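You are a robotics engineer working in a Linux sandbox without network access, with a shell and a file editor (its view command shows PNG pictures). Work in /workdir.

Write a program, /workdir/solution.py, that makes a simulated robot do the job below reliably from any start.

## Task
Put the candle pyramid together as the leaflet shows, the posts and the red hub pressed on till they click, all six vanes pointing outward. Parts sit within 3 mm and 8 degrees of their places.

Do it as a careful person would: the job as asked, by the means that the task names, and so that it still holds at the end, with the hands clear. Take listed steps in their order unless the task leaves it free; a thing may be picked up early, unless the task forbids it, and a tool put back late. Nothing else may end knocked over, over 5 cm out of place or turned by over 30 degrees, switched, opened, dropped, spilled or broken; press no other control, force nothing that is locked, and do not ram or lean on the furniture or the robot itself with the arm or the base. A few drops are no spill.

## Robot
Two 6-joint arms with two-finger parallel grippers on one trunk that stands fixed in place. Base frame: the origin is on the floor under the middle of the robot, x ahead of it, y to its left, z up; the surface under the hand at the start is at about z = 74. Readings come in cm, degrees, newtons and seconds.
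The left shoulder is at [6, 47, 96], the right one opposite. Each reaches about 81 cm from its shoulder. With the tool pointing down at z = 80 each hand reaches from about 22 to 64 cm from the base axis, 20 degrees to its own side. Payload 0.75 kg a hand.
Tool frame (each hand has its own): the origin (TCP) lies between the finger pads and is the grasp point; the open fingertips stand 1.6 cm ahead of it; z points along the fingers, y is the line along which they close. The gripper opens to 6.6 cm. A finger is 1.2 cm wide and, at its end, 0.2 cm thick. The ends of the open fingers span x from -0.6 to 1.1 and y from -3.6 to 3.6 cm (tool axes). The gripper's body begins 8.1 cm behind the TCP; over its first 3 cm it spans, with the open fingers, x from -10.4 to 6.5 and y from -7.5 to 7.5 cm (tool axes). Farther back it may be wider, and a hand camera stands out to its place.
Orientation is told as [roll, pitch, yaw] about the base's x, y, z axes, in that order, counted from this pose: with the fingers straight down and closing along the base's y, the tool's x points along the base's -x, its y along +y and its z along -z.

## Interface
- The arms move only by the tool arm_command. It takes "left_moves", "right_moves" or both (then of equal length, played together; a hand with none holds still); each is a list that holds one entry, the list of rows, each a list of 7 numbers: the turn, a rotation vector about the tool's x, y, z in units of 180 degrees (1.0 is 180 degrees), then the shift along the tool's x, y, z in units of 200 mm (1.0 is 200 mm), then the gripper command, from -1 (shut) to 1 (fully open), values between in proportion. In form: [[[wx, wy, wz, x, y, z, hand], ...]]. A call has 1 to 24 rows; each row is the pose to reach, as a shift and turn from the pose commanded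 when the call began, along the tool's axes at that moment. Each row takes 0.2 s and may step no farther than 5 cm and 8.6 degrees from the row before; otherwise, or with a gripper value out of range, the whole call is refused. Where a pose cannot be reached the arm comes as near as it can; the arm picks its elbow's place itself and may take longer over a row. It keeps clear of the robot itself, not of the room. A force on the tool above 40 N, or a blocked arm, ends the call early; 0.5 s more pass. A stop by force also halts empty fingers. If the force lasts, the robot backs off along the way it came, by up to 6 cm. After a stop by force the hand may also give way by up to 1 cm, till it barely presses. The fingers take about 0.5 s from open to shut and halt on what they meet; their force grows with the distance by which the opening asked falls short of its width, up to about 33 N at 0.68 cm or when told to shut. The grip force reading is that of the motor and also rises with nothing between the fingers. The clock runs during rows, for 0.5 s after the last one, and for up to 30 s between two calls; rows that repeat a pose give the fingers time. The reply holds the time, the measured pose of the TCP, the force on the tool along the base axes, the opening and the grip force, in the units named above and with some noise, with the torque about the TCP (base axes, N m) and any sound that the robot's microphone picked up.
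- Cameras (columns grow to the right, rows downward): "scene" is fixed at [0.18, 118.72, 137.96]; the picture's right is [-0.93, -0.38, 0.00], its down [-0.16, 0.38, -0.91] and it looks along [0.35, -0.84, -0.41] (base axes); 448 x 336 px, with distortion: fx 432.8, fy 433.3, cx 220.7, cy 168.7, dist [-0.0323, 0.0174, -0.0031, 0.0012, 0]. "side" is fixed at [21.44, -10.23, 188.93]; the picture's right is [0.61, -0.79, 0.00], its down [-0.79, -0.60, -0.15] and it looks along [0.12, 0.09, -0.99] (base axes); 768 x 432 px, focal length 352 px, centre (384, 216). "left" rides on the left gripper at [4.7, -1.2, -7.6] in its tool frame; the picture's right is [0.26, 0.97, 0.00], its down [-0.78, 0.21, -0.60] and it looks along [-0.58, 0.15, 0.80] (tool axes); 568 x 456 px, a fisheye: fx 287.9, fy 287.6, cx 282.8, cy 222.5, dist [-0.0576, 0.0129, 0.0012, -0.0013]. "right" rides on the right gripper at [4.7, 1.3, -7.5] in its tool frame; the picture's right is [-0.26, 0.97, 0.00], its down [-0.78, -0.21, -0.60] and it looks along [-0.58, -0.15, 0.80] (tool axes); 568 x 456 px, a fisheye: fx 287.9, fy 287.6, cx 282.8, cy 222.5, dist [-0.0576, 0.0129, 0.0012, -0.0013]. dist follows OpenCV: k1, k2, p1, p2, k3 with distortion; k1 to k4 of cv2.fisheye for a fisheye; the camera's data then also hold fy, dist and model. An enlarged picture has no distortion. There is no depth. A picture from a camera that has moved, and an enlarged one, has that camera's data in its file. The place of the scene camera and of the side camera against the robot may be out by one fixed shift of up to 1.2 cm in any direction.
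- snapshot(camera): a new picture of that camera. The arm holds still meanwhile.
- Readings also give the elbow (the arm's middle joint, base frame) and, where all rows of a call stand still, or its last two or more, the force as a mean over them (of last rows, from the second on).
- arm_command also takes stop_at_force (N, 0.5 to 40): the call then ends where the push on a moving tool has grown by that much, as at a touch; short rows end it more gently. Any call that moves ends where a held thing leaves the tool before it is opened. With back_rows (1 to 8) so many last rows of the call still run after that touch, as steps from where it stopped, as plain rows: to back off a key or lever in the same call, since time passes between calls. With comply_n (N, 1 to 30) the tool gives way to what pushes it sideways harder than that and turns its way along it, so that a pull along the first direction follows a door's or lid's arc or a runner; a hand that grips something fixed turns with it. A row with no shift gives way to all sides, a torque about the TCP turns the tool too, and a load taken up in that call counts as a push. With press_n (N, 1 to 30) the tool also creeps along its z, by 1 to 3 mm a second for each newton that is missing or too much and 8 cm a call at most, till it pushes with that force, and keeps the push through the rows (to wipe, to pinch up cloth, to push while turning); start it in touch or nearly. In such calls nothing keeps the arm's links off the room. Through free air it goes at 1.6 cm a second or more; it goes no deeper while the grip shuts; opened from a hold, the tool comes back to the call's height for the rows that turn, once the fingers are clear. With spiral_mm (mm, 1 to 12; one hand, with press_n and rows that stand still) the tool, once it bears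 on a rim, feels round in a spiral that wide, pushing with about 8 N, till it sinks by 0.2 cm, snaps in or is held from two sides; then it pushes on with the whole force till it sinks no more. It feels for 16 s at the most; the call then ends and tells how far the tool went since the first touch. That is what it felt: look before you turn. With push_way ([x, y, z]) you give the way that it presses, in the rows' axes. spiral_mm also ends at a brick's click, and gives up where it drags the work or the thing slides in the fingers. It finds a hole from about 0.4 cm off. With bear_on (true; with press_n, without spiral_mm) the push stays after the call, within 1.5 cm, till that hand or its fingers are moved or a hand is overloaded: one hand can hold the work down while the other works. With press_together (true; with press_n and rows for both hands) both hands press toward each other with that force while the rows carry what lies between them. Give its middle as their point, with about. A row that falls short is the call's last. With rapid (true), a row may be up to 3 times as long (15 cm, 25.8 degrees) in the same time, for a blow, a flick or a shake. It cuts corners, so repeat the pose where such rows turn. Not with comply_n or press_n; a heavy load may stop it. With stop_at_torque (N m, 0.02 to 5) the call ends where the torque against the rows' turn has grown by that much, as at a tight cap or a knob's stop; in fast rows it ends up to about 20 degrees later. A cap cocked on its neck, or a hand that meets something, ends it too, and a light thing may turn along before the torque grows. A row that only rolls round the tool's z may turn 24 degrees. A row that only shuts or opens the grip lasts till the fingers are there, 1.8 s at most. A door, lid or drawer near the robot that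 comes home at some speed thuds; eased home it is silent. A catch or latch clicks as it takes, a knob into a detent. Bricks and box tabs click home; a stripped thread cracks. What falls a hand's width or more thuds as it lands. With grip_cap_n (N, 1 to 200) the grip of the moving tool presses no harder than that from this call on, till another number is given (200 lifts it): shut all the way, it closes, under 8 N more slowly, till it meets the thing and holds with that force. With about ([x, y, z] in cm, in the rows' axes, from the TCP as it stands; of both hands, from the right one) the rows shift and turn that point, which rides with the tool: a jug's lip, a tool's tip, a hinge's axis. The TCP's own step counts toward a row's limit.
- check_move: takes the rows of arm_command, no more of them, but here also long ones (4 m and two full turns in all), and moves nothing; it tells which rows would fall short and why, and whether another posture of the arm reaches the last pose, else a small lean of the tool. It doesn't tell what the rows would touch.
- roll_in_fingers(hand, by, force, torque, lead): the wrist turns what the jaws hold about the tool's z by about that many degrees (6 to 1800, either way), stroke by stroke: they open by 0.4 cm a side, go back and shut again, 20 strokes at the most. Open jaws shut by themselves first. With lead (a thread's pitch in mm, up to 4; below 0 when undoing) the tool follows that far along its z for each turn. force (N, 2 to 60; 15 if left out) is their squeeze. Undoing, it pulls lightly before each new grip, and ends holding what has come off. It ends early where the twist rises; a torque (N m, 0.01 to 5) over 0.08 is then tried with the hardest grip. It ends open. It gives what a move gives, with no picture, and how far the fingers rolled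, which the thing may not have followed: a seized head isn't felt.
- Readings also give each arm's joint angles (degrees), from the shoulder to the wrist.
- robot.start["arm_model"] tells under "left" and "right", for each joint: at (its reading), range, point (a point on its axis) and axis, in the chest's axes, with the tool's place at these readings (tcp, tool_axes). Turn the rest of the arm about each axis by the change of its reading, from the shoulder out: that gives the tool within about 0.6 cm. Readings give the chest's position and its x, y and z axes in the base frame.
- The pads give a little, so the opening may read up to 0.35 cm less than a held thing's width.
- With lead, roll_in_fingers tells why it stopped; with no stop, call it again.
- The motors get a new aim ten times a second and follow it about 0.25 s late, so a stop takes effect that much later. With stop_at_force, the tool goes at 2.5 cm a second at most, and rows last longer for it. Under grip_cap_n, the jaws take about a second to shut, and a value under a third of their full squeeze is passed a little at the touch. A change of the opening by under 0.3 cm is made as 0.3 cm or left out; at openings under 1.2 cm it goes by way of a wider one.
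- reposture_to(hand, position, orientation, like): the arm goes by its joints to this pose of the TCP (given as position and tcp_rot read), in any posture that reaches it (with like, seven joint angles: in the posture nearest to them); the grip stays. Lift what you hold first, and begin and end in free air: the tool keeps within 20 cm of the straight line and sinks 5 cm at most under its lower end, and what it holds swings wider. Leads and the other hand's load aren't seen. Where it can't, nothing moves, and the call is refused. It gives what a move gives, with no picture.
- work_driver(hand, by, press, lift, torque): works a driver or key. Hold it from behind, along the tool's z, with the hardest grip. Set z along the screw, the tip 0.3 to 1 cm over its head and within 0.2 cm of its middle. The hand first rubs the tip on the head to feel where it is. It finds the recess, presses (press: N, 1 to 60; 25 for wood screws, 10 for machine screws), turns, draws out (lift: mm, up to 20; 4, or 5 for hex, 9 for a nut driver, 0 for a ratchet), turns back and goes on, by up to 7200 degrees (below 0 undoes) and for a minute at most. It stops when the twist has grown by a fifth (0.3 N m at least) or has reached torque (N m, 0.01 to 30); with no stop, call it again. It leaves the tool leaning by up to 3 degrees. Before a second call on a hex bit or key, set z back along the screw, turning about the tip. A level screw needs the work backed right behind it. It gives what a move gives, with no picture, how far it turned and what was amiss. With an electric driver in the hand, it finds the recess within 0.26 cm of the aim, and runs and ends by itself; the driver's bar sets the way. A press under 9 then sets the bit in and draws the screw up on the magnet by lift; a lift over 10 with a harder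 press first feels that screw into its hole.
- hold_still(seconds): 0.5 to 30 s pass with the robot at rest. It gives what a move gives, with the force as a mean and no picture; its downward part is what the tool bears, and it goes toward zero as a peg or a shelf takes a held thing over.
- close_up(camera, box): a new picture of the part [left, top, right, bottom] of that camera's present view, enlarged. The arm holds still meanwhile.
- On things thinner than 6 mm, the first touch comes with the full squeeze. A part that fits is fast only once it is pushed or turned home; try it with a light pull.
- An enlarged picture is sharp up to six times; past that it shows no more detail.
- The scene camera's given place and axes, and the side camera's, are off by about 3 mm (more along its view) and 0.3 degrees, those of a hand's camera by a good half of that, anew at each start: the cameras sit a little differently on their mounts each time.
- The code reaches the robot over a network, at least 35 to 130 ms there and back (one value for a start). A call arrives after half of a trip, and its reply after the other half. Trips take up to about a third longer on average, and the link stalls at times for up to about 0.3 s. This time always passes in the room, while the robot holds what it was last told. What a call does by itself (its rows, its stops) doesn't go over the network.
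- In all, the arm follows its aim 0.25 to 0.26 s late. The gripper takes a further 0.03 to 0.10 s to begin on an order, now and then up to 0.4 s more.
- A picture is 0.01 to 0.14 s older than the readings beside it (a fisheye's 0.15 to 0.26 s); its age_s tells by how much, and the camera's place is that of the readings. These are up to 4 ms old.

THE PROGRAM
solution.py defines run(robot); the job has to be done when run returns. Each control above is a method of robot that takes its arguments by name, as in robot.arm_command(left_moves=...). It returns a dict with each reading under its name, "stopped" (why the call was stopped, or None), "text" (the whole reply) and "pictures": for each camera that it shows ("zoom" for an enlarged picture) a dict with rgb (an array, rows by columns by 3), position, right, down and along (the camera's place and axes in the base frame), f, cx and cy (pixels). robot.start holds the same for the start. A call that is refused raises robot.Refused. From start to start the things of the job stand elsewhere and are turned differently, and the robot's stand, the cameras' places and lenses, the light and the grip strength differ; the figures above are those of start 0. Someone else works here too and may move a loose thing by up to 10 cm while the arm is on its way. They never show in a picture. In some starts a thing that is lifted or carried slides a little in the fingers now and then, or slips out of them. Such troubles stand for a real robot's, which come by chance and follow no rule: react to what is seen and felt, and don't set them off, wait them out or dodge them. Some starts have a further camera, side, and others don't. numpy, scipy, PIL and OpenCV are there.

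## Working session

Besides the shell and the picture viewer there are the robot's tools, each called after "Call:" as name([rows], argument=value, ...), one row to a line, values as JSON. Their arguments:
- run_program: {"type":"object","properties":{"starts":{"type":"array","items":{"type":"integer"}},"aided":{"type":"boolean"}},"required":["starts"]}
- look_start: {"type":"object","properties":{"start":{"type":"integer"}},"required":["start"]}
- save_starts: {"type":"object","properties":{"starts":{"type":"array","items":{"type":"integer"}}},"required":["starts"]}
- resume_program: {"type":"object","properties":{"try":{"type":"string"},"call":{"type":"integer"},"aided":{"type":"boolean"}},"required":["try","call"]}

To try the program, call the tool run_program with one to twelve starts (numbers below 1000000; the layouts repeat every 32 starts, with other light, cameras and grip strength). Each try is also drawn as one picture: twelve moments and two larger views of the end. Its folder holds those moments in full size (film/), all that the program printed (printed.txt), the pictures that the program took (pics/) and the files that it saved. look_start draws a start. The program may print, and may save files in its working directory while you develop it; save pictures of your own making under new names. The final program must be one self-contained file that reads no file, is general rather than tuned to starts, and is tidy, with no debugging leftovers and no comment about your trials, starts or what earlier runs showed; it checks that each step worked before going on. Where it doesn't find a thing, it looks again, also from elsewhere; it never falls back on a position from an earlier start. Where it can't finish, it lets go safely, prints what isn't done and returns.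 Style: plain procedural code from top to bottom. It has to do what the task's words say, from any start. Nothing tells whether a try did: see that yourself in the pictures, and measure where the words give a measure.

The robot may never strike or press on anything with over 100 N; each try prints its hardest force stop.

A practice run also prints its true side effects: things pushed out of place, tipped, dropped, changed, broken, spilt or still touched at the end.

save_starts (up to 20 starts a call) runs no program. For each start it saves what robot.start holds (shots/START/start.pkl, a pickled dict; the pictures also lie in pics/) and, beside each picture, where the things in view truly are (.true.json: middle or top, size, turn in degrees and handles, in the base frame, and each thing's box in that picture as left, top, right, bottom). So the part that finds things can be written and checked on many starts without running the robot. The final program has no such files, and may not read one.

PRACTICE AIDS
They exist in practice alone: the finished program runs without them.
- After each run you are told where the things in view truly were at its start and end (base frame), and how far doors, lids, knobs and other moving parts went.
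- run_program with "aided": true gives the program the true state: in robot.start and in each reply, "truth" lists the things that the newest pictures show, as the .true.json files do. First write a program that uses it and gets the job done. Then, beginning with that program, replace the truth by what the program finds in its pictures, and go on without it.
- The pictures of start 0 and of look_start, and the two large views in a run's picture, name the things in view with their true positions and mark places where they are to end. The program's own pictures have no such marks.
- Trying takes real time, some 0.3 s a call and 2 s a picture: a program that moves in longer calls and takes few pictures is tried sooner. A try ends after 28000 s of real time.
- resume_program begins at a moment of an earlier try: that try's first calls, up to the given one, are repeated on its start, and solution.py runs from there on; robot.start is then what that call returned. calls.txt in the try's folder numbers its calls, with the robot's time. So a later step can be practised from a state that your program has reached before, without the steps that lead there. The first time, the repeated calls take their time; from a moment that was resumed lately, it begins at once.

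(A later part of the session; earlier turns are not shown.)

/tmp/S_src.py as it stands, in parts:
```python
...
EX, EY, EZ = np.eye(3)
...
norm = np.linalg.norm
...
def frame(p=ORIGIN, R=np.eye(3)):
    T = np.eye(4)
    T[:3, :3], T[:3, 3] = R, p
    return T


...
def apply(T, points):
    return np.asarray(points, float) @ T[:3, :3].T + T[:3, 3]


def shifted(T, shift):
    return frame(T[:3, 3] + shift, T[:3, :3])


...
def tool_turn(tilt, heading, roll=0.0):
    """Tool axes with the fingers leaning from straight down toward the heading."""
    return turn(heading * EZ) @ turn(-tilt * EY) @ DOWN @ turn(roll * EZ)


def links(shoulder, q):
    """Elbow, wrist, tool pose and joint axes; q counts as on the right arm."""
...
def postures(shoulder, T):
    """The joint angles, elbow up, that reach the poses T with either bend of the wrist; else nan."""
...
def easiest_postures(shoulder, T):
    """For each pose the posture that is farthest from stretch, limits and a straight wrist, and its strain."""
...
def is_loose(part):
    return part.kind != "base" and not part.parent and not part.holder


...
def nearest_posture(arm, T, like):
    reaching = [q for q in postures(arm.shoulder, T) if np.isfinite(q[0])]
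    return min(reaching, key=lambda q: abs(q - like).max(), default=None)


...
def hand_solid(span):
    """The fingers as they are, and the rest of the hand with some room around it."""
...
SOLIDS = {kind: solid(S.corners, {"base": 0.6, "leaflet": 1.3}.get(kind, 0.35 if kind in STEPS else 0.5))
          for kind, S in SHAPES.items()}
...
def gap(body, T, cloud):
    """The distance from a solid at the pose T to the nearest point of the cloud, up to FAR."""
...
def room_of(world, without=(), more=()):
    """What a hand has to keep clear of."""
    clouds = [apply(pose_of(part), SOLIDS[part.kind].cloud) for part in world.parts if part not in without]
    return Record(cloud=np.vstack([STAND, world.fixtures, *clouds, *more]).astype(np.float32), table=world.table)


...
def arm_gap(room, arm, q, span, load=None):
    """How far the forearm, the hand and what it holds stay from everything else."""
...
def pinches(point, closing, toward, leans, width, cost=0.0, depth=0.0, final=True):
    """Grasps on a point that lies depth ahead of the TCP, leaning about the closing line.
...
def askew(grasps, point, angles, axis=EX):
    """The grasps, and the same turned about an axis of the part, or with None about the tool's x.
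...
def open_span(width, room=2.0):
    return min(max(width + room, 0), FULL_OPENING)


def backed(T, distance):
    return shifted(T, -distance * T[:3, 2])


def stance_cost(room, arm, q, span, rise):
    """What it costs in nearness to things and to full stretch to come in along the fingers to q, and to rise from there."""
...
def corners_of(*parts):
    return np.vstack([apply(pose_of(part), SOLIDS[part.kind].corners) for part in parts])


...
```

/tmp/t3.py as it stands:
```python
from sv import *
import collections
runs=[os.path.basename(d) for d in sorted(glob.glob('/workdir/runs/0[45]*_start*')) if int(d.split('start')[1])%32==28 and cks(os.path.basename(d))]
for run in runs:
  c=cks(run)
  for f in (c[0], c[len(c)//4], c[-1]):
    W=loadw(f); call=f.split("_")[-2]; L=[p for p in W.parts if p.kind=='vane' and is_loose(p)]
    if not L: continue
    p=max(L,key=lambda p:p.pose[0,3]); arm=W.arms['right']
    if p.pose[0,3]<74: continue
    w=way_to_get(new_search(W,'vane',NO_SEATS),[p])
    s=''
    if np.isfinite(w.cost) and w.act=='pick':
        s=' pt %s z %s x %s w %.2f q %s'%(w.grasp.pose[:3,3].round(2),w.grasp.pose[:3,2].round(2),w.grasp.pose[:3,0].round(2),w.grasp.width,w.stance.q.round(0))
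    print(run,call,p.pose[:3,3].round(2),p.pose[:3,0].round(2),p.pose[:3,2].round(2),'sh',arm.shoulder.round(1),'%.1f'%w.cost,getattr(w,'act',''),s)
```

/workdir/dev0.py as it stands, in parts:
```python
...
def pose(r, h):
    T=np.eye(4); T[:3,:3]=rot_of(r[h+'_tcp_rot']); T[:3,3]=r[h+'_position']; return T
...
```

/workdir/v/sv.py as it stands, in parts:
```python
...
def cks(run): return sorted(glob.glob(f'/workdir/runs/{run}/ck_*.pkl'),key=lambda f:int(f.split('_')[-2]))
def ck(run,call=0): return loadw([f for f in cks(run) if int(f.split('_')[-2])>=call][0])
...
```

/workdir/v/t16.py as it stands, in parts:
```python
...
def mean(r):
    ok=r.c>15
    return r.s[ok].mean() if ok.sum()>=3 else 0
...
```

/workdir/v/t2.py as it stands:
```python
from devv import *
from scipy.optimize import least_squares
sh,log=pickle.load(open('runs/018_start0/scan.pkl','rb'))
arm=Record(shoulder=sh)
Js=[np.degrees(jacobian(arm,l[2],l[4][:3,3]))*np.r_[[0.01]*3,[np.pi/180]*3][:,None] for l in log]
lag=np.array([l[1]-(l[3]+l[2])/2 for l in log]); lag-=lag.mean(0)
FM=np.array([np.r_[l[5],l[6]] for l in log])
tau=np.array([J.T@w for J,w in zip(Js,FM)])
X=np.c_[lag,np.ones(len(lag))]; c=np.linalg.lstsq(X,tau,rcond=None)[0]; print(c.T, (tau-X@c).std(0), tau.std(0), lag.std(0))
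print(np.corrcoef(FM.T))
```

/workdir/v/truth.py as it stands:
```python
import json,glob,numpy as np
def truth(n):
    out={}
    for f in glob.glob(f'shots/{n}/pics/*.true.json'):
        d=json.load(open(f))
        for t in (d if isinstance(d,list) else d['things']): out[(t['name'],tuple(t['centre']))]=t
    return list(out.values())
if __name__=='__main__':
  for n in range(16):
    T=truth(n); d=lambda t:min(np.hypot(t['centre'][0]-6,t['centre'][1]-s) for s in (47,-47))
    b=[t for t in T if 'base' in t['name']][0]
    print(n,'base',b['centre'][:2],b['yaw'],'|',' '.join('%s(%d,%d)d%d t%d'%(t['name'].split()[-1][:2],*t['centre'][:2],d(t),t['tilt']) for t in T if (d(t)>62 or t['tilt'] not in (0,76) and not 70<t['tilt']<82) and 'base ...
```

```bash
cd /workdir && grep -n "def carrier_of" -A12 src/*.py; grep -n "def turn_in_mind" -A8 src/*.py;  grep -n "def first_of" -A4 src/*.py; sed -i 's/call=f.split("_")\[-2\];/call=f.split("_")[-2]; [setattr(p,"seat",getattr(p,"seat",np.eye(4))) for p in W.parts];/' /tmp/t3.py && time ./py /tmp/t3.py
```

```text
src/d_parts.py:111:def carrier_of(world, kind):
src/d_parts.py-112-    return first_of(world, STEPS[kind].parent)
src/d_parts.py-113-
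src/d_parts.py-114-
src/d_parts.py-115-def is_loose(part):
src/d_parts.py-116-    return part.kind != "base" and not part.parent and not part.holder
src/d_parts.py-117-
src/d_parts.py-118-
src/d_parts.py-119-def hangs(part):
src/d_parts.py-120-    """Whether a vane's blade hangs down into the gap beside the mat."""
src/d_parts.py-121-    return part.kind == "vane" and is_loose(part) and part.pose[2, 0] < -0.9 and part.pose[2, 3] < TABLE_HEIGHT + 3
src/d_parts.py-122-
src/d_parts.py-123-
src/i_see.py:105:def turn_in_mind(part, by):
src/i_see.py-106-    if part.kind == "base":
src/i_see.py-107-        part.pose = part.pose @ spin(by * EZ)
src/i_see.py-108-    else:
src/i_see.py-109-        part.seat = part.seat @ spin(by * EZ)
src/i_see.py-110-
src/i_see.py-111-
src/i_see.py-112-def motion_of(kind, old, new):
src/i_see.py-113-    """What takes a part from the old pose to the new, leaving out a round part's turn about its axis."""
src/d_parts.py:107:def first_of(world, kind):
src/d_parts.py-108-    return next((part for part in world.parts if part.kind == kind), None)
src/d_parts.py-109-
src/d_parts.py-110-
src/d_parts.py-111-def carrier_of(world, kind):
040_start28 76 [ 76.02 -27.69  74.65] [ 0.61 -0.79  0.08] [0.75 0.6  0.27] sh [  6. -47.  96.] inf  
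040_start28 339 [ 76.02 -27.69  74.65] [ 0.61 -0.79  0.08] [0.75 0.6  0.27] sh [  6. -47.  96.] inf  
040_start28 941 [ 76.01 -27.72  74.71] [ 0.58 -0.81  0.1 ] [0.77 0.58 0.26] sh [  6. -47.  96.] inf  
042_start92 74 [ 76.06 -27.7   74.54] [ 0.61 -0.79  0.07] [0.75 0.6  0.26] sh [  6. -47.  96.] inf  
042_start92 113 [ 76.06 -27.7   74.54] [ 0.61 -0.79  0.07] [0.75 0.6  0.26] sh [  6. -47.  96.] inf  
042_start92 427 [ 76.17 -27.72  74.73] [ 0.61 -0.79  0.04] [0.76 0.6  0.26] sh [  6. -47.  96.] inf  
053_start124 75 [ 76.02 -27.89  74.63] [ 0.6  -0.79  0.08] [0.76 0.6  0.26] sh [  6. -47.  96.] inf  
053_start124 244 [ 76.02 -27.89  74.63] [ 0.6  -0.79  0.08] [0.76 0.6  0.26] sh [  6. -47.  96.] inf  
053_start124 746 [ 76.05 -27.92  74.54] [ 0.59 -0.8   0.1 ] [0.75 0.59 0.31] sh [  6. -47.  96.] 28.6 pick  pt [-0.52 -1.41 -0.3 ] z [0.33 0.86 0.4 ] x [ 0.    0.42 -0.91] w 1.17 q [ 18.  67.  49. -33.  19.  14.]
054_start1020 73 [ 76.04 -27.69  74.47] [ 0.61 -0.79  0.07] [0.75 0.6  0.28] sh [  6. -47.  96.] inf  
054_start1020 73 [ 76.04 -27.69  74.47] [ 0.61 -0.79  0.07] [0.75 0.6  0.28] sh [  6. -47.  96.] inf  
054_start1020 73 [ 76.04 -27.69  74.47] [ 0.61 -0.79  0.07] [0.75 0.6  0.28] sh [  6. -47.  96.] inf  
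054_start1052 183 [ 75.99 -27.73  74.6 ] [ 0.61 -0.79  0.06] [0.76 0.6  0.27] sh [  6. -47.  96.] inf  
054_start1052 183 [ 75.99 -27.73  74.6 ] [ 0.61 -0.79  0.06] [0.76 0.6  0.27] sh [  6. -47.  96.] inf  
054_start1052 183 [ 75.99 -27.73  74.6 ] [ 0.61 -0.79  0.06] [0.76 0.6  0.27] sh [  6. -47.  96.] inf  
054_start1084 75 [ 76.04 -27.8   74.61] [ 0.6  -0.79  0.07] [0.76 0.6  0.26] sh [  6. -47.  96.] inf  
054_start1084 75 [ 76.04 -27.8   74.61] [ 0.6  -0.79  0.07] [0.76 0.6  0.26] sh [  6. -47.  96.] inf  
054_start1084 75 [ 76.04 -27.8   74.61] [ 0.6  -0.79  0.07] [0.76 0.6  0.26] sh [  6. -47.  96.] inf  
054_start1116 74 [ 76.23 -27.81  74.49] [ 0.6  -0.79  0.08] [0.76 0.6  0.23] sh [  6. -47.  96.] inf  
054_start1116 74 [ 76.23 -27.81  74.49] [ 0.6  -0.79  0.08] [0.76 0.6  0.23] sh [  6. -47.  96.] inf  
054_start1116 74 [ 76.23 -27.81  74.49] [ 0.6  -0.79  0.08] [0.76 0.6  0.23] sh [  6. -47.  96.] inf  
055_start1020 73 [ 76.01 -27.66  74.45] [ 0.61 -0.79  0.07] [0.75 0.6  0.28] sh [  6. -47.  96.] inf  
055_start1020 73 [ 76.01 -27.66  74.45] [ 0.61 -0.79  0.07] [0.75 0.6  0.28] sh [  6. -47.  96.] inf  
055_start1020 73 [ 76.01 -27.66  74.45] [ 0.61 -0.79  0.07] [0.75 0.6  0.28] sh [  6. -47.  96.] inf  
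055_start1052 187 [ 76.07 -27.74  74.59] [ 0.6  -0.79  0.07] [0.76 0.6  0.27] sh [  6. -47.  96.] inf  
055_start1052 187 [ 76.07 -27.74  74.59] [ 0.6  -0.79  0.07] [0.76 0.6  0.27] sh [  6. -47.  96.] inf  
055_start1052 187 [ 76.07 -27.74  74.59] [ 0.6  -0.79  0.07] [0.76 0.6  0.27] sh [  6. -47.  96.] inf  
055_start1084 74 [ 76.11 -27.82  74.54] [ 0.61 -0.79  0.07] [0.76 0.6  0.25] sh [  6. -47.  96.] inf  
055_start1084 74 [ 76.11 -27.82  74.54] [ 0.61 -0.79  0.07] [0.76 0.6  0.25] sh [  6. -47.  96.] inf  
055_start1084 74 [ 76.11 -27.82  74.54] [ 0.61 -0.79  0.07] [0.76 0.6  0.25] sh [  6. -47.  96.] inf  
056_start156 73 [ 76.03 -27.73  74.49] [ 0.61 -0.79  0.06] [0.75 0.6  0.27] sh [  6. -47.  96.] inf  
056_start156 340 [ 76.03 -27.73  74.49] [ 0.61 -0.79  0.06] [0.75 0.6  0.27] sh [  6. -47.  96.] inf  
056_start156 955 [ 76.01 -27.75  74.53] [ 0.57 -0.81  0.11] [0.77 0.58 0.26] sh [  6. -47.  96.] 27.4 pick  pt [-0.33 -1.41 -0.45] z [0.21 0.85 0.49] x [-0.    0.5  -0.87] w 0.97 q [ 16.  66.  51.  -8.  15. -10.]
real	0m11.993s
user	0m11.908s
sys	0m0.076s
```

```bash
cd /workdir && cat > /tmp/t4.py <<'E'
from sv import *
W=ck('056_start156',0); p=max([p for p in W.parts if p.kind=='vane' and is_loose(p)],key=lambda p:p.pose[0,3]); arm=W.arms['right']
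room=room_of(W,[p]); room.table=min(room.table,corners_of(p)[:,2].min())-0.05
print(W.table,room.table,corners_of(p)[:,2].min())
for b in SOLIDS['vane'].bodies: print(b.min(0),b.max(0))
# feasibility map of fingertip points by tilt and heading
for name,z in (('peg',-0.55),('base',0.25),('mid',1.0)):
  pt=apply(p.pose,z*EZ); print(name,pt.round(2))
  for up in (0,0.3,0.6):
    print(' up',up)
    for tilt in range(30,61,3):
        row=''
        for hd in range(-15,46,3):
            R=tool_turn(tilt,hd); T=frame(pt+up*EZ-1.6*R[:,2]-0.1*R[:,0],R)
            q=postures(arm.shoulder,T)
            if np.isnan(q).all(): row+='   .'; continue
            q=q[~np.isnan(q[:,0])][0]
            row+='%3d'%round(q[1])+('s' if abs(q[4])<11 else ' ')
        if row.strip(' .'): print('  %d'%tilt,row)
E
./py /tmp/t4.py
```

```text
73.89971933241843 73.71884973669366 73.76884973669365
[-0.33 -0.33 -1.2 ] [0.33 0.33 0.  ]
[-0.56 -0.56  0.  ] [0.56 0.56 1.96]
[ 1.2  -1.86 -0.01] [8.38 1.86 2.37]
[ 0.57 -0.32  0.86] [1.83 0.32 1.5 ]
peg [ 75.62 -28.06  74.34]
 up 0
  39    .   .   .   .   .   .   .   .   . 70  70  70    .   .   .   .   .   .   .   .   .
  42    .   .   .   .   . 70  69  68  68  68  68  68  68  68  69  70    .   .   .   .   .
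  45    .   .   .   . 69  68  67  67  67  66  66  66  67  67  67  68  69    .   .   .   .
  48    .   .   . 69  68  67  66  66  66  65  65  65  66  66  66  67  68  69    .   .   .
  51    .   . 70  68  67  67  66  65  65s 65s 65s 65s 65s 65  66  66  67  68  69    .   .
  54    .   . 69  68  67  66  66  65s 65s 64s 64s 64s 65s 65s 65  66  67  68  69    .   .
  57    .   . 69  68  67  66  66  65s 65s 64s 64s 64s 65s 65s 65  66  67  68  69    .   .
  60    .   . 69  68  67  66  66  65  65s 65s 65s 65s 65s 65  66  66  67  68  69    .   .
 up 0.3
  39    .   .   .   .   .   .   .   . 70  69  69  69  70    .   .   .   .   .   .   .   .
  42    .   .   .   .   . 69  69  68  68  67  67  67  68  68  68  69    .   .   .   .   .
  45    .   .   . 70  69  68  67  67  66  66  66  66  66  66  67  68  69  70    .   .   .
  48    .   . 70  69  68  67  66  66  65  65  65  65  65  66  66  67  67  68  70    .   .
  51    .   . 69  68  67  66  65  65  65s 64s 64s 64s 65s 65  65  66  67  68  69    .   .
  54    .   . 69  68  67  66  65  65s 64s 64s 64s 64s 64s 65s 65  66  66  67  69  70    .
  57    .   . 69  67  67  66  65  65s 64s 64s 64s 64s 64s 65s 65  66  66  67  68  70    .
  60    .   . 69  68  67  66  65  65  64s 64s 64s 64s 64s 65  65  66  67  67  69  70    .
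 up 0.6
  39    .   .   .   .   .   .   . 70  69  69  69  69  69  70    .   .   .   .   .   .   .
  42    .   .   .   . 70  69  68  68  67  67  67  67  67  68  68  69  70    .   .   .   .
  45    .   .   . 69  68  67  67  66  66  66  65  66  66  66  67  67  68  69    .   .   .
  48    .   . 70  68  67  66  66  65  65  65  65  65  65  65  66  66  67  68  69    .   .
  51    .   . 69  68  67  66  65  65  64  64s 64s 64s 64s 64  65  66  66  67  69  70    .
  54    . 70  68  67  66  65  65  64s 64s 64s 64s 64s 64s 64s 65  65  66  67  68  69    .
  57    . 70  68  67  66  65  65  64s 64s 64s 64s 64s 64s 64s 65  65  66  67  68  69    .
  60    . 70  68  67  66  65  65  64  64s 64s 64s 64s 64s 64  65  65  66  67  68  69    .
base [ 76.22 -27.58  74.56]
 up 0
  42    .   .   .   .   .   .   .   .   . 70  70  70    .   .   .   .   .   .   .   .   .
  45    .   .   .   .   .   . 69  69  68  68  68  68  68  69  69    .   .   .   .   .   .
  48    .   .   .   . 70  69  68  68  67  67  67  67  67  67  68  69  70    .   .   .   .
  51    .   .   .   . 69  68  67  67  66  66s 66s 66s 66  67  67  68  69  70    .   .   .
  54    .   .   . 70  69  68  67  66  66s 66s 66s 66s 66s 66s 67  67  68  69    .   .   .
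  57    .   .   . 69  68  67  67  66s 66s 66s 66s 66s 66s 66s 67  67  68  69    .   .   .
  60    .   .   . 70  68  68  67  66  66s 66s 66s 66s 66s 66s 67  67  68  69    .   .   .
 up 0.3
  42    .   .   .   .   .   .   .   . 70  70  69  69  70    .   .   .   .   .   .   .   .
  45    .   .   .   .   . 70  69  68  68  68  68  68  68  68  69  70    .   .   .   .   .
  48    .   .   .   . 70  69  68  67  67  67  66  67  67  67  68  68  69    .   .   .   .
  51    .   .   . 70  69  68  67  66  66  66  66s 66s 66  66  67  67  68  69    .   .   .
  54    .   .   . 69  68  67  67  66  66s 65s 65s 65s 66s 66s 66  67  68  69    .   .   .
  57    .   .   . 69  68  67  66  66s 65s 65s 65s 65s 65s 66s 66  67  68  69  70    .   .
  60    .   .   . 69  68  67  66  66  66s 65s 65s 65s 65s 66s 66  67  68  69  70    .   .
 up 0.6
  42    .   .   .   .   .   .   . 70  69  69  69  69  69  70    .   .   .   .   .   .   .
  45    .   .   .   .   . 70  69  68  68  67  67  67  68  68  68  69    .   .   .   .   .
  48    .   .   .   . 69  68  67  67  66  66  66  66  66  67  67  68  69  70    .   .   .
  51    .   .   . 69  68  67  67  66  66  65  65s 65s 66  66  66  67  68  69    .   .   .
  54    .   .   . 69  68  67  66  66  65s 65s 65s 65s 65s 65s 66  67  67  68  70    .   .
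  57    .   . 70  69  68  67  66  65s 65s 65s 65s 65s 65s 65s 66  66  67  68  69    .   .
  60    .   . 70  69  68  67  66  66  65s 65s 65s 65s 65s 65s 66  67  67  68  69    .   .
mid [ 76.78 -27.13  74.76]
 up 0
  45    .   .   .   .   .   .   .   .   .   . 70    .   .   .   .   .   .   .   .   .   .
  48    .   .   .   .   .   .   . 69  69  69  69  69  69  69  70    .   .   .   .   .   .
  51    .   .   .   .   . 70  69  68  68  68  68  68  68  68  69  69    .   .   .   .   .
  54    .   .   .   .   . 69  68  68  67s 67s 67s 67s 67s 68  68  69  70    .   .   .   .
  57    .   .   .   . 70  69  68  68  67s 67s 67s 67s 67s 67s 68  69  69    .   .   .   .
  60    .   .   .   . 70  69  68  68  67s 67s 67s 67s 67s 67s 68  69  69    .   .   .   .
 up 0.3
  45    .   .   .   .   .   .   .   .   . 70  70  70  70    .   .   .   .   .   .   .   .
  48    .   .   .   .   .   . 70  69  69  68  68  68  68  69  69    .   .   .   .   .   .
  51    .   .   .   .   . 69  69  68  68  67  67  67  67  68  68  69  70    .   .   .   .
  54    .   .   .   . 70  69  68  67  67s 67s 67s 67s 67s 67  68  68  69    .   .   .   .
  57    .   .   .   . 69  68  68  67  67s 66s 66s 66s 67s 67s 67  68  69    .   .   .   .
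  60    .   .   .   . 69  68  68  67  67s 66s 66s 66s 67s 67s 67  68  69    .   .   .   .
 up 0.6
  45    .   .   .   .   .   .   .   . 70  69  69  69  69  70    .   .   .   .   .   .   .
  48    .   .   .   .   .   . 69  69  68  68  68  68  68  68  69  70    .   .   .   .   .
  51    .   .   .   .   . 69  68  68  67  67  67  67  67  67  68  69  70    .   .   .   .
  54    .   .   .   . 69  68  68  67  67s 66s 66s 66s 66s 67  67  68  69  70    .   .   .
  57    .   .   .   . 69  68  67  67  66s 66s 66s 66s 66s 66s 67  68  69  70    .   .   .
  60    .   .   .   . 69  68  67  67  66s 66s 66s 66s 66s 67s 67  68  69  70    .   .   .
```

```bash
cd /workdir && cat > /tmp/t4.py <<'E'
from sv import *
W=ck('056_start156',0); p=max([p for p in W.parts if p.kind=='vane' and is_loose(p)],key=lambda p:p.pose[0,3]); arm=W.arms['right']
room=room_of(W,[p]); room.table=min(room.table,corners_of(p)[:,2].min())-0.05
def why(T,span):
    q,s=easiest_postures(arm.shoulder,T)
    if not np.isfinite(s): return '    .'
    for k,pose in enumerate((T,backed(T,2.5),backed(T,5),shifted(T,3*EZ))):
        near=nearest_posture(arm,pose,q)
        if near is None: return '   n%d'%k
        if abs(near-q).max()>45: return '   j%d'%k
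        if abs(near[4])<8: return '   s%d'%k
        if arm_gap(room,arm,near,span)<0.03:
            H=hand_solid(round(span,1)); TT=links(arm.shoulder,near)[2]
            return '   %s%d'%('t' if (H.corners@TT[2,:3]).min()+TT[2,3]-room.table<0.03 else 'o',k)
    return '%5.1f'%(s+stance_cost(room,arm,q,span,3))
print([ (o.kind,o.pose[:3,3].round(0)) for o in W.parts if o is not p and norm(o.pose[:3,3]-p.pose[:3,3])<22])
for name,z,span in (('peg',-0.55,2.0),('base',0.25,2.6),('mid',1.0,2.6)):
  pt=apply(p.pose,z*EZ); print(name,pt.round(2))
  for up in (0,0.3,0.6):
    print(' up',up,' '.join('%4d'%h for h in range(0,40,3)))
    for tilt in range(39,56,3):
        row=''
        for hd in range(0,40,3):
            R=tool_turn(tilt,hd); R=R if R[2,0]<0 else tool_turn(tilt,hd,180)
            row+=why(frame(pt+up*EZ-1.6*R[:,2]-0.1*R[:,0],R),span)
        if row.strip(' .'): print('  %d  '%tilt,row)
E
./py /tmp/t4.py
```

```text
[('long rack', array([ 63., -19.,  74.])), ('long rack', array([ 63., -33.,  74.])), ('vane', array([ 61., -25.,  75.])), ('vane', array([ 69., -31.,  75.])), ('vane', array([ 70., -19.,  76.])), ('vane', array([ 68., -42.,  75.]))]
peg [ 75.62 -28.06  74.34]
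 up 0    0    3    6    9   12   15   18   21   24   27   30   33   36   39
  42       .   o0   o0   o0   o0   o0   o0   o0   o0   o0    .    .    .    .
  45      o0   o0   o0   o0   o0   o0   o0   o0   o0   o0   o0   o0    .    .
  48      o0   o0   o0   o0   o0   o0   o0   o0   o0   o0   o0   o0   o0    .
  51      o0   o0   o0    .    .    .    .    .   o0   o0   o0   o0   o0    .
  54      t0   t0    .    .    .    .    .    .    .   t0   t0   t0   t0   t0
 up 0.3    0    3    6    9   12   15   18   21   24   27   30   33   36   39
  42       .   o0   o0   o0   o0   o0   o0   o0   o0   o0   o0    .    .    .
  45      o0   o0   o0   o0   o0   o0   o0   o0   o0   o0   o0   o0    .    .
  48      o0   o0   o0   o0   o0   o0   o0   o0   o0   o0   o0   o0   o0    .
  51      o0   o0   o0    .    .    .    .    .   o0   o0   o0   o0   o0   o0
  54      o0   o0    .    .    .    .    .    .    .   o0   o0   o0   o0   o0
 up 0.6    0    3    6    9   12   15   18   21   24   27   30   33   36   39
  39       .    .    .    .   o0   o0   o0   o0    .    .    .    .    .    .
  42      o0   o0   o0   o0   o0   o0   o0   o0   o0   o0   o0    .    .    .
  45      o0   o0   o0   o0   o0   o0   o0   o0   o0   o0   o0   o0   o0    .
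  48      o0   o0   o0   o0   o0   o0   o0   o0   o0   o0   o0   o0   o0    .
  51      o0   o0   o0   o0    .    .    .    .   o0   o0   o0   o0   o0   o0
  54      o0   o0    .    .    .    .    .    .    .   o0   o0   o0   o0   o0
base [ 76.22 -27.58  74.56]
 up 0    0    3    6    9   12   15   18   21   24   27   30   33   36   39
  45       .    .   o0   o0   o0   o0   o0   o0   o0   o0    .    .    .    .
  48      o0   o0   o0   o0   o0   o0   o0   o0   o0   o0   o0    .    .    .
  51      o0   o0   o0   o0    .    .    .   o0   o0   o0   o0   o0    .    .
  54      o0   o0   o0    .    .    .    .    .    .   o0   o0   o0   o0    .
 up 0.3    0    3    6    9   12   15   18   21   24   27   30   33   36   39
  45       .   o0   o0   o0   o0   o0   o0   o0   o0   o0    .    .    .    .
  48      o0   o0   o0   o0   o0   o0   o0   o0   o0   o0   o0   o0    .    .
  51      o0   o0   o0   o0   o0    .    .   o0   o0   o0   o0   o0    .    .
  54      o0   o0   o0    .    .    .    .    .    .   o0   o0   o0   o0    .
 up 0.6    0    3    6    9   12   15   18   21   24   27   30   33   36   39
  42       .    .    .    .   o0   o0   o0    .    .    .    .    .    .    .
  45       .   o0   o0   o0   o0   o0   o0   o0   o0   o0   o0    .    .    .
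  48      o0   o0   o0   o0   o0   o0   o0   o0   o0   o0   o0   o0    .    .
  51      o0   o0   o0   o0   o0    .    .   o0   o0   o0   o0   o0   o0    .
  54      o0   o0   o0    .    .    .    .    .    .   o0   o0   o0   o0    .
mid [ 76.78 -27.13  74.76]
 up 0    0    3    6    9   12   15   18   21   24   27   30   33   36   39
  48       .    .    .   o0   o0   o0   o0   o0   o0    .    .    .    .    .
  51       .   o0   o0   o0   o0   o0   o0   o0   o0   o0    .    .    .    .
  54      o0   o0   o0    .    .    .    .    .   o0   o0   o0    .    .    .
 up 0.3    0    3    6    9   12   15   18   21   24   27   30   33   36   39
  48       .    .   o0   o0   o0   o0   o0   o0   o0    .    .    .    .    .
  51       .   o0   o0   o0   o0   o0   o0   o0   o0   o0   o0    .    .    .
  54      o0   o0   o0    .    .    .    .    .   o0   o0   o0   o0    .    .
 up 0.6    0    3    6    9   12   15   18   21   24   27   30   33   36   39
  45       .    .    .    .    .   o0   o0    .    .    .    .    .    .    .
  48       .   o0   o0   o0   o0   o0   o0   o0   o0   o0    .    .    .    .
  51      o0   o0   o0   o0   o0   o0   o0   o0   o0   o0   o0    .    .    .
  54      o0   o0   o0    .    .    .    .    .   o0   o0   o0   o0    .    .
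```

```bash
cd /workdir && sed -i 's/^room=room_of(W,\[p\]);/W.parts=[o for o in W.parts if o is p or o.kind!="vane"]\nroom=room_of(W,[p]);/' /tmp/t4.py && ./py /tmp/t4.py && sed -i 's/^    room=room_of(W,\[p\]);/    W.parts=[o for o in W.parts if o is p or o.kind!="vane"]\n    room=room_of(W,[p]);/' /tmp/t2.py && ./py /tmp/t2.py
```

```text
[('long rack', array([ 63., -19.,  74.])), ('long rack', array([ 63., -33.,  74.]))]
peg [ 75.62 -28.06  74.34]
 up 0    0    3    6    9   12   15   18   21   24   27   30   33   36   39
  42       . 10.3  9.5  8.9  8.5  8.4  8.5  8.8  9.3 10.2    .    .    .    .
  45     9.3  8.3   o0   o0   o0   o0   o0   o0   o0   o0   o0   o0    .    .
  48     8.2  7.7   o0   o0   o0   o0   o0   o0   o0   o0   o0   o0   o0    .
  51     7.9   o0   o0    .    .    .    .    .   o0   o0   o0   o0   o0    .
  54      t0   t0    .    .    .    .    .    .    .   t0   t0   t0   t0   t0
 up 0.3    0    3    6    9   12   15   18   21   24   27   30   33   36   39
  42       .  9.1  8.1  7.7  7.3  7.3  7.3  7.6  8.1  8.9 10.0    .    .    .
  45     7.9  7.1  7.1  6.7  6.7   o0   o0   o0   o0   o0   o0   o0    .    .
  48     6.7  6.2   o0   o0   o0   o0   o0   o0   o0   o0   o0   o0   o0    .
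  51     6.4  6.9   o0    .    .    .    .    .   o0   o0   o0   o0   o0   o0
  54     7.3   o0    .    .    .    .    .    .    .   o0   o0   o0   o0   o0
 up 0.6    0    3    6    9   12   15   18   21   24   27   30   33   36   39
  39       .    .    .    .  9.5  9.4  9.5  9.9    .    .    .    .    .    .
  42     9.4  8.3  7.4  6.8  6.5  6.4  6.5  6.7  7.3  8.1  9.2    .    .    .
  45     7.0  6.5  5.9  5.9  5.6  5.5  5.6  5.8  6.1  6.8  7.6  8.8 10.7    .
  48     5.8  5.5   o0   o0   o0   o0   o0   o0   o0   o0   o0   o0   o0    .
  51     5.4  5.7   o0   o0    .    .    .    .   o0   o0   o0   o0   o0   o0
  54     5.9  6.7    .    .    .    .    .    .    .   o0   o0   o0   o0   o0
base [ 76.22 -27.58  74.56]
 up 0    0    3    6    9   12   15   18   21   24   27   30   33   36   39
  45       .    .  9.8   o0   o0   o0   o0   o0   o0   o0    .    .    .    .
  48     9.9  9.2  8.8   o0   o0   o0   o0   o0   o0   o0   o0    .    .    .
  51     9.1  8.8  9.4   o0    .    .    .   o0   o0   o0   o0   o0    .    .
  54     9.1  9.7   o0    .    .    .    .    .    .   o0   o0   o0   o0    .
 up 0.3    0    3    6    9   12   15   18   21   24   27   30   33   36   39
  45       .  9.5  9.2  9.1  8.6  8.6  8.6  8.8  9.5 10.3    .    .    .    .
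  48     8.9  8.0  8.0   o0   o0   o0   o0   o0   o0   o0   o0   o0    .    .
  51     8.0  7.7  8.2   o0   o0    .    .   o0   o0   o0   o0   o0    .    .
  54     8.0  8.3  9.7    .    .    .    .    .    .   o0   o0   o0   o0    .
 up 0.6    0    3    6    9   12   15   18   21   24   27   30   33   36   39
  42       .    .    .    .  9.6  9.4  9.5    .    .    .    .    .    .    .
  45       .  8.9  8.3  7.9  7.5  7.5  7.5  7.7  8.3  9.1 10.2    .    .    .
  48     8.2  7.3  7.3   o0   o0   o0   o0   o0   o0   o0   o0   o0    .    .
  51     7.3  6.9  7.2   o0   o0    .    .   o0   o0   o0   o0   o0   o0    .
  54     7.1  7.1  8.5    .    .    .    .    .    .   o0   o0   o0   o0    .
mid [ 76.78 -27.13  74.76]
 up 0    0    3    6    9   12   15   18   21   24   27   30   33   36   39
  48       .    .    . 10.9   o0   o0   o0   o0   o0    .    .    .    .    .
  51       . 10.1 10.0 11.0   o0   o0   o0   o0   o0   o0    .    .    .    .
  54    10.5 10.2 10.8    .    .    .    .    .   o0   o0   o0    .    .    .
 up 0.3    0    3    6    9   12   15   18   21   24   27   30   33   36   39
  48       .    .  9.6  9.9   o0   o0   o0   o0   o0    .    .    .    .    .
  51       .  9.3  9.0 10.0   o0   o0   o0   o0   o0   o0   o0    .    .    .
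  54     9.6  9.1  9.4    .    .    .    .    .   o0   o0   o0   o0    .    .
 up 0.6    0    3    6    9   12   15   18   21   24   27   30   33   36   39
  45       .    .    .    .    .  9.9 10.0    .    .    .    .    .    .    .
  48       .  9.9  9.0  9.3  9.1  9.3  9.4  9.6  9.8 10.7    .    .    .    .
  51     9.6  8.7  8.2  9.0   o0   o0   o0   o0   o0   o0   o0    .    .    .
  54     9.0  8.3  8.5    .    .    .    .    .   o0   o0   o0   o0    .    .
1187
040_start28 [ 76.02 -27.69  74.65] [0.75 0.6  0.27] 73.94 73.89 0
042_start92 [ 76.06 -27.7   74.54] [0.75 0.6  0.26] 73.94 73.81 0
053_start124 [ 76.02 -27.89  74.63] [0.76 0.6  0.26] 73.96 73.91 0
054_start1020 [ 76.04 -27.69  74.47] [0.75 0.6  0.28] 73.90 73.74 0
054_start1052 [ 75.99 -27.73  74.6 ] [0.76 0.6  0.27] 73.98 73.85 0
054_start1084 [ 76.04 -27.8   74.61] [0.76 0.6  0.26] 73.99 73.88 0
054_start1116 [ 76.23 -27.81  74.49] [0.76 0.6  0.23] 73.89 73.73 0
055_start1020 [ 76.01 -27.66  74.45] [0.75 0.6  0.28] 73.87 73.72 0
055_start1052 [ 76.07 -27.74  74.59] [0.76 0.6  0.27] 74.01 73.88 0
055_start1084 [ 76.11 -27.82  74.54] [0.76 0.6  0.25] 73.94 73.77 0
056_start156 [ 76.03 -27.73  74.49] [0.75 0.6  0.27] 73.90 73.72 0
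```

```bash
cd /workdir && cat > /tmp/t2.py <<'E'
from sv import *
import collections
runs=[os.path.basename(d) for d in sorted(glob.glob('/workdir/runs/0[45]*_start*')) if int(d.split('start')[1])%32==28 and cks(os.path.basename(d))]
G=[]
for z,w,depth in ((-0.55,0.66,1.5),(-0.45,0.66,1.4),(0.25,1.13,1.6),(0.35,1.13,1.6),(0.35,1.13,1.7)):
    pt=z*EZ
    for lean in (-70,-67,-64,-61,-58,-55,-52):
      for a in (-30,-24,-18,-12,0,12,18,24,30):
            g=pinches(pt,EX,EZ,[lean],w,1.0,depth,False)
            if a: g=askew(g,pt,[a],EY)[2:]
            for k,x in enumerate(g):
                if all(gap(hand_solid(round(open_span(x.width,1.2),1)),backed(x.pose,back),SOLIDS['vane'].cloud)>0.1 for back in (0,1.5,3)): x.tag=(z,depth,lean,a,k); G.append(x)
print(len(G)); tally=collections.defaultdict(dict); seen=set()
for run in runs:
    W=ck(run,0); p=max([p for p in W.parts if p.kind=='vane' and is_loose(p)],key=lambda p:p.pose[0,3]); arm=W.arms['right']
    key=tuple(p.pose[:3,3].round(2))
    if key in seen or p.pose[0,3]<74: continue
    seen.add(key)
    W.parts=[o for o in W.parts if o is p or o.kind!="vane"]
    room=room_of(W,[p]); room.table=min(room.table,corners_of(p)[:,2].min())-0.05; n=0
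    for hi in (0,0.3,0.6):
        T=frame(hi*EZ)@p.pose@np.array([g.pose for g in G]); q,s=easiest_postures(arm.shoulder,T)
        for k in np.flatnonzero(np.isfinite(s)):
            c=s[k]+stance_cost(room,arm,q[k],open_span(G[k].width-(0.9 if hi<.5 else .5)),3)
            if c<np.inf: n+=1; tally[G[k].tag+(hi,)][run]=c
    print(run,p.pose[:3,3],p.pose[:3,2],'%.2f %.2f'%(W.table,room.table),n)
for t,v in sorted(tally.items(),key=lambda kv:(-len(kv[1]),kv[0][-1],np.mean(list(kv[1].values()))))[:50]: print(t,len(v),np.round(list(v.values()),1))
E
./py /tmp/t2.py
```

```text
375
040_start28 [ 76.02 -27.69  74.65] [0.75 0.6  0.27] 73.94 73.89 159
042_start92 [ 76.06 -27.7   74.54] [0.75 0.6  0.26] 73.94 73.81 52
053_start124 [ 76.02 -27.89  74.63] [0.76 0.6  0.26] 73.96 73.91 79
054_start1020 [ 76.04 -27.69  74.47] [0.75 0.6  0.28] 73.90 73.74 218
054_start1052 [ 75.99 -27.73  74.6 ] [0.76 0.6  0.27] 73.98 73.85 242
054_start1084 [ 76.04 -27.8   74.61] [0.76 0.6  0.26] 73.99 73.88 62
054_start1116 [ 76.23 -27.81  74.49] [0.76 0.6  0.23] 73.89 73.73 49
055_start1020 [ 76.01 -27.66  74.45] [0.75 0.6  0.28] 73.87 73.72 218
055_start1052 [ 76.07 -27.74  74.59] [0.76 0.6  0.27] 74.01 73.88 224
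055_start1084 [ 76.11 -27.82  74.54] [0.76 0.6  0.25] 73.94 73.77 53
056_start156 [ 76.03 -27.73  74.49] [0.75 0.6  0.27] 73.90 73.72 54
(0.35, 1.7, -61, 24, 1, 0.3) 11 [7.2 8.7 7.8 7.4 7.4 8.4 9.9 7.4 7.7 9.  8.7]
(0.25, 1.6, -61, 24, 1, 0.3) 11 [ 7.4  9.1  8.2  7.6  7.6  8.8 10.1  7.6  7.9  9.3  9.1]
(-0.55, 1.5, -61, 24, 1, 0.6) 11 [4.9 6.3 5.7 5.3 5.1 6.1 7.1 5.2 5.3 6.4 6.4]
(-0.55, 1.5, -61, 18, 1, 0.6) 11 [5.1 6.4 5.6 5.4 5.3 6.1 7.1 5.4 5.5 6.5 6.4]
(-0.55, 1.5, -61, 30, 1, 0.6) 11 [5.1 6.6 5.6 5.4 5.2 6.3 7.2 5.4 5.5 6.7 6.6]
(-0.55, 1.5, -61, 12, 1, 0.6) 11 [5.6 7.1 6.3 6.  5.9 6.7 7.9 6.  6.1 7.3 7.1]
(-0.45, 1.4, -61, 30, 1, 0.6) 11 [5.8 7.2 6.6 6.1 6.  6.9 8.2 6.1 6.3 7.2 7.1]
(-0.45, 1.4, -61, 18, 1, 0.6) 11 [5.8 7.3 6.6 6.1 6.  7.  8.1 6.1 6.2 7.5 7.3]
(0.35, 1.7, -58, 18, 1, 0.6) 11 [5.8 7.4 7.  6.1 5.9 7.1 8.  6.1 6.1 7.6 7.4]
(-0.55, 1.5, -64, 24, 1, 0.6) 11 [6.5 7.3 6.7 6.7 6.8 7.2 9.5 6.6 7.1 7.8 7.2]
(-0.45, 1.4, -61, 12, 1, 0.6) 11 [6.4 7.8 7.1 6.7 6.6 7.5 8.8 6.7 6.8 8.  7.9]
(0.35, 1.7, -61, 24, 1, 0.6) 11 [6.7 7.6 6.9 6.8 6.9 7.4 9.2 6.8 7.1 8.  7.5]
(-0.55, 1.5, -64, 18, 1, 0.6) 11 [6.8 7.6 6.8 6.9 7.1 7.4 9.7 6.9 7.3 8.1 7.4]
(-0.55, 1.5, -64, 30, 1, 0.6) 11 [6.8 7.7 6.9 6.8 7.1 7.5 9.9 6.8 7.4 8.2 7.5]
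(0.25, 1.6, -61, 24, 1, 0.6) 11 [6.8 7.9 7.1 6.9 7.  7.7 9.3 6.9 7.2 8.2 7.8]
(0.35, 1.7, -61, 18, 1, 0.6) 11 [6.9 7.8 7.1 7.1 7.1 7.6 9.5 7.  7.3 8.2 7.7]
(0.35, 1.7, -61, 30, 1, 0.6) 11 [6.9 7.8 7.2 6.9 7.1 7.7 9.7 6.9 7.3 8.2 7.7]
(0.25, 1.6, -61, 18, 1, 0.6) 11 [7.  8.  7.3 7.2 7.2 7.7 9.6 7.2 7.4 8.4 7.9]
(0.25, 1.6, -61, 30, 1, 0.6) 11 [7.  8.1 7.4 7.  7.2 7.9 9.8 7.  7.4 8.4 8. ]
(0.35, 1.6, -61, 24, 1, 0.6) 11 [7.1 8.1 7.3 7.2 7.3 7.9 9.7 7.2 7.6 8.5 8. ]
(-0.55, 1.5, -64, 24, 1, 0.3) 10 [7.6 8.4 7.7 7.8 7.9 8.2 7.8 8.2 8.8 8.1]
(0.35, 1.7, -61, 18, 1, 0.3) 10 [7.4 8.8 8.1 7.6 7.7 8.6 7.6 7.9 9.3 8.7]
(0.35, 1.7, -61, 30, 1, 0.3) 10 [7.5 8.9 8.2 7.6 7.7 8.7 7.5 8.  9.2 8.9]
(-0.55, 1.5, -64, 18, 1, 0.3) 10 [7.7 8.6 7.8 8.  8.1 8.4 8.  8.4 9.  8.3]
(0.25, 1.6, -61, 18, 1, 0.3) 10 [7.6 9.1 8.5 7.8 7.8 8.8 7.8 8.1 9.5 9. ]
(-0.55, 1.5, -64, 30, 1, 0.3) 10 [7.9 8.9 8.  8.1 8.2 8.6 8.  8.5 9.3 8.7]
(0.35, 1.6, -61, 24, 1, 0.3) 10 [7.7 9.1 8.3 7.9 7.9 8.9 7.9 8.2 9.5 9.1]
(0.25, 1.6, -61, 30, 1, 0.3) 10 [7.7 9.3 8.5 7.8 7.9 9.1 7.8 8.2 9.6 9.2]
(0.35, 1.6, -61, 30, 1, 0.3) 10 [8.  9.4 8.6 8.1 8.2 9.2 8.  8.5 9.7 9.3]
(0.35, 1.6, -61, 18, 1, 0.3) 10 [7.9 9.6 8.7 8.1 8.2 9.3 8.1 8.4 9.9 9.5]
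(0.35, 1.7, -61, 12, 1, 0.3) 10 [ 8.2  9.7  8.6  8.4  8.5  9.4  8.4  8.7 10.   9.6]
(-0.45, 1.4, -64, 24, 1, 0.3) 10 [8.5 9.4 8.6 8.7 8.8 9.2 8.7 9.2 9.8 9.1]
(-0.55, 1.5, -64, 12, 1, 0.3) 10 [8.5 9.4 8.6 8.7 8.8 9.2 8.7 9.1 9.9 9.2]
(0.25, 1.6, -61, 12, 1, 0.3) 10 [ 8.3 10.   8.9  8.5  8.6  9.6  8.5  8.8 10.3  9.9]
(-0.45, 1.4, -64, 18, 1, 0.3) 10 [ 8.7  9.6  8.8  8.9  9.   9.4  8.9  9.3 10.   9.4]
(-0.45, 1.4, -64, 30, 1, 0.3) 10 [ 8.8  9.7  9.   9.   9.2  9.6  8.9  9.6 10.2  9.5]
(-0.45, 1.4, -61, 24, 1, 0.6) 10 [5.6 7.2 6.4 6.  5.8 6.9 7.8 5.9 6.1 7. ]
(0.35, 1.7, -58, 12, 1, 0.6) 10 [6.3 8.1 7.2 6.6 6.4 7.7 8.4 6.6 6.6 8.3]
(0.35, 1.6, -61, 30, 1, 0.6) 10 [7.3 8.3 7.6 7.4 7.5 8.1 7.3 7.8 8.7 8.2]
(-0.45, 1.4, -64, 24, 1, 0.6) 10 [7.4 8.2 7.5 7.5 7.7 8.1 7.4 8.  8.7 8.1]
(0.35, 1.6, -61, 18, 1, 0.6) 10 [7.3 8.4 7.6 7.5 7.6 8.2 7.5 7.8 8.8 8.3]
(-0.55, 1.5, -64, 12, 1, 0.6) 10 [7.5 8.4 7.6 7.7 7.9 8.2 7.7 8.1 9.  8.3]
(-0.45, 1.4, -64, 18, 1, 0.6) 10 [7.6 8.5 7.7 7.7 7.9 8.3 7.7 8.2 9.1 8.4]
(0.35, 1.7, -61, 12, 1, 0.6) 10 [7.6 8.6 7.7 7.8 7.9 8.4 7.8 8.1 9.  8.5]
(-0.45, 1.4, -64, 30, 1, 0.6) 10 [7.7 8.5 7.9 7.7 8.  8.4 7.6 8.3 9.1 8.3]
(0.25, 1.6, -61, 12, 1, 0.6) 10 [7.7 8.8 7.9 7.9 8.  8.6 7.9 8.2 9.2 8.7]
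(0.35, 1.6, -61, 12, 1, 0.6) 10 [8.1 9.1 8.3 8.2 8.4 8.8 8.2 8.5 9.6 9. ]
(-0.55, 1.5, -61, 0, 0, 0.6) 10 [ 9.1 10.   9.5  9.2  8.8  9.8  9.2  9.  10.6 10. ]
(0.35, 1.6, -61, 12, 1, 0.3) 9 [ 8.6 10.2  9.3  8.9  8.9  9.8  8.8  9.2 10.2]
(-0.55, 1.5, -61, 0, 0, 0.3) 9 [ 9.7 10.7 10.3 10.7  9.8 10.6 10.7 10.  10.7]
```

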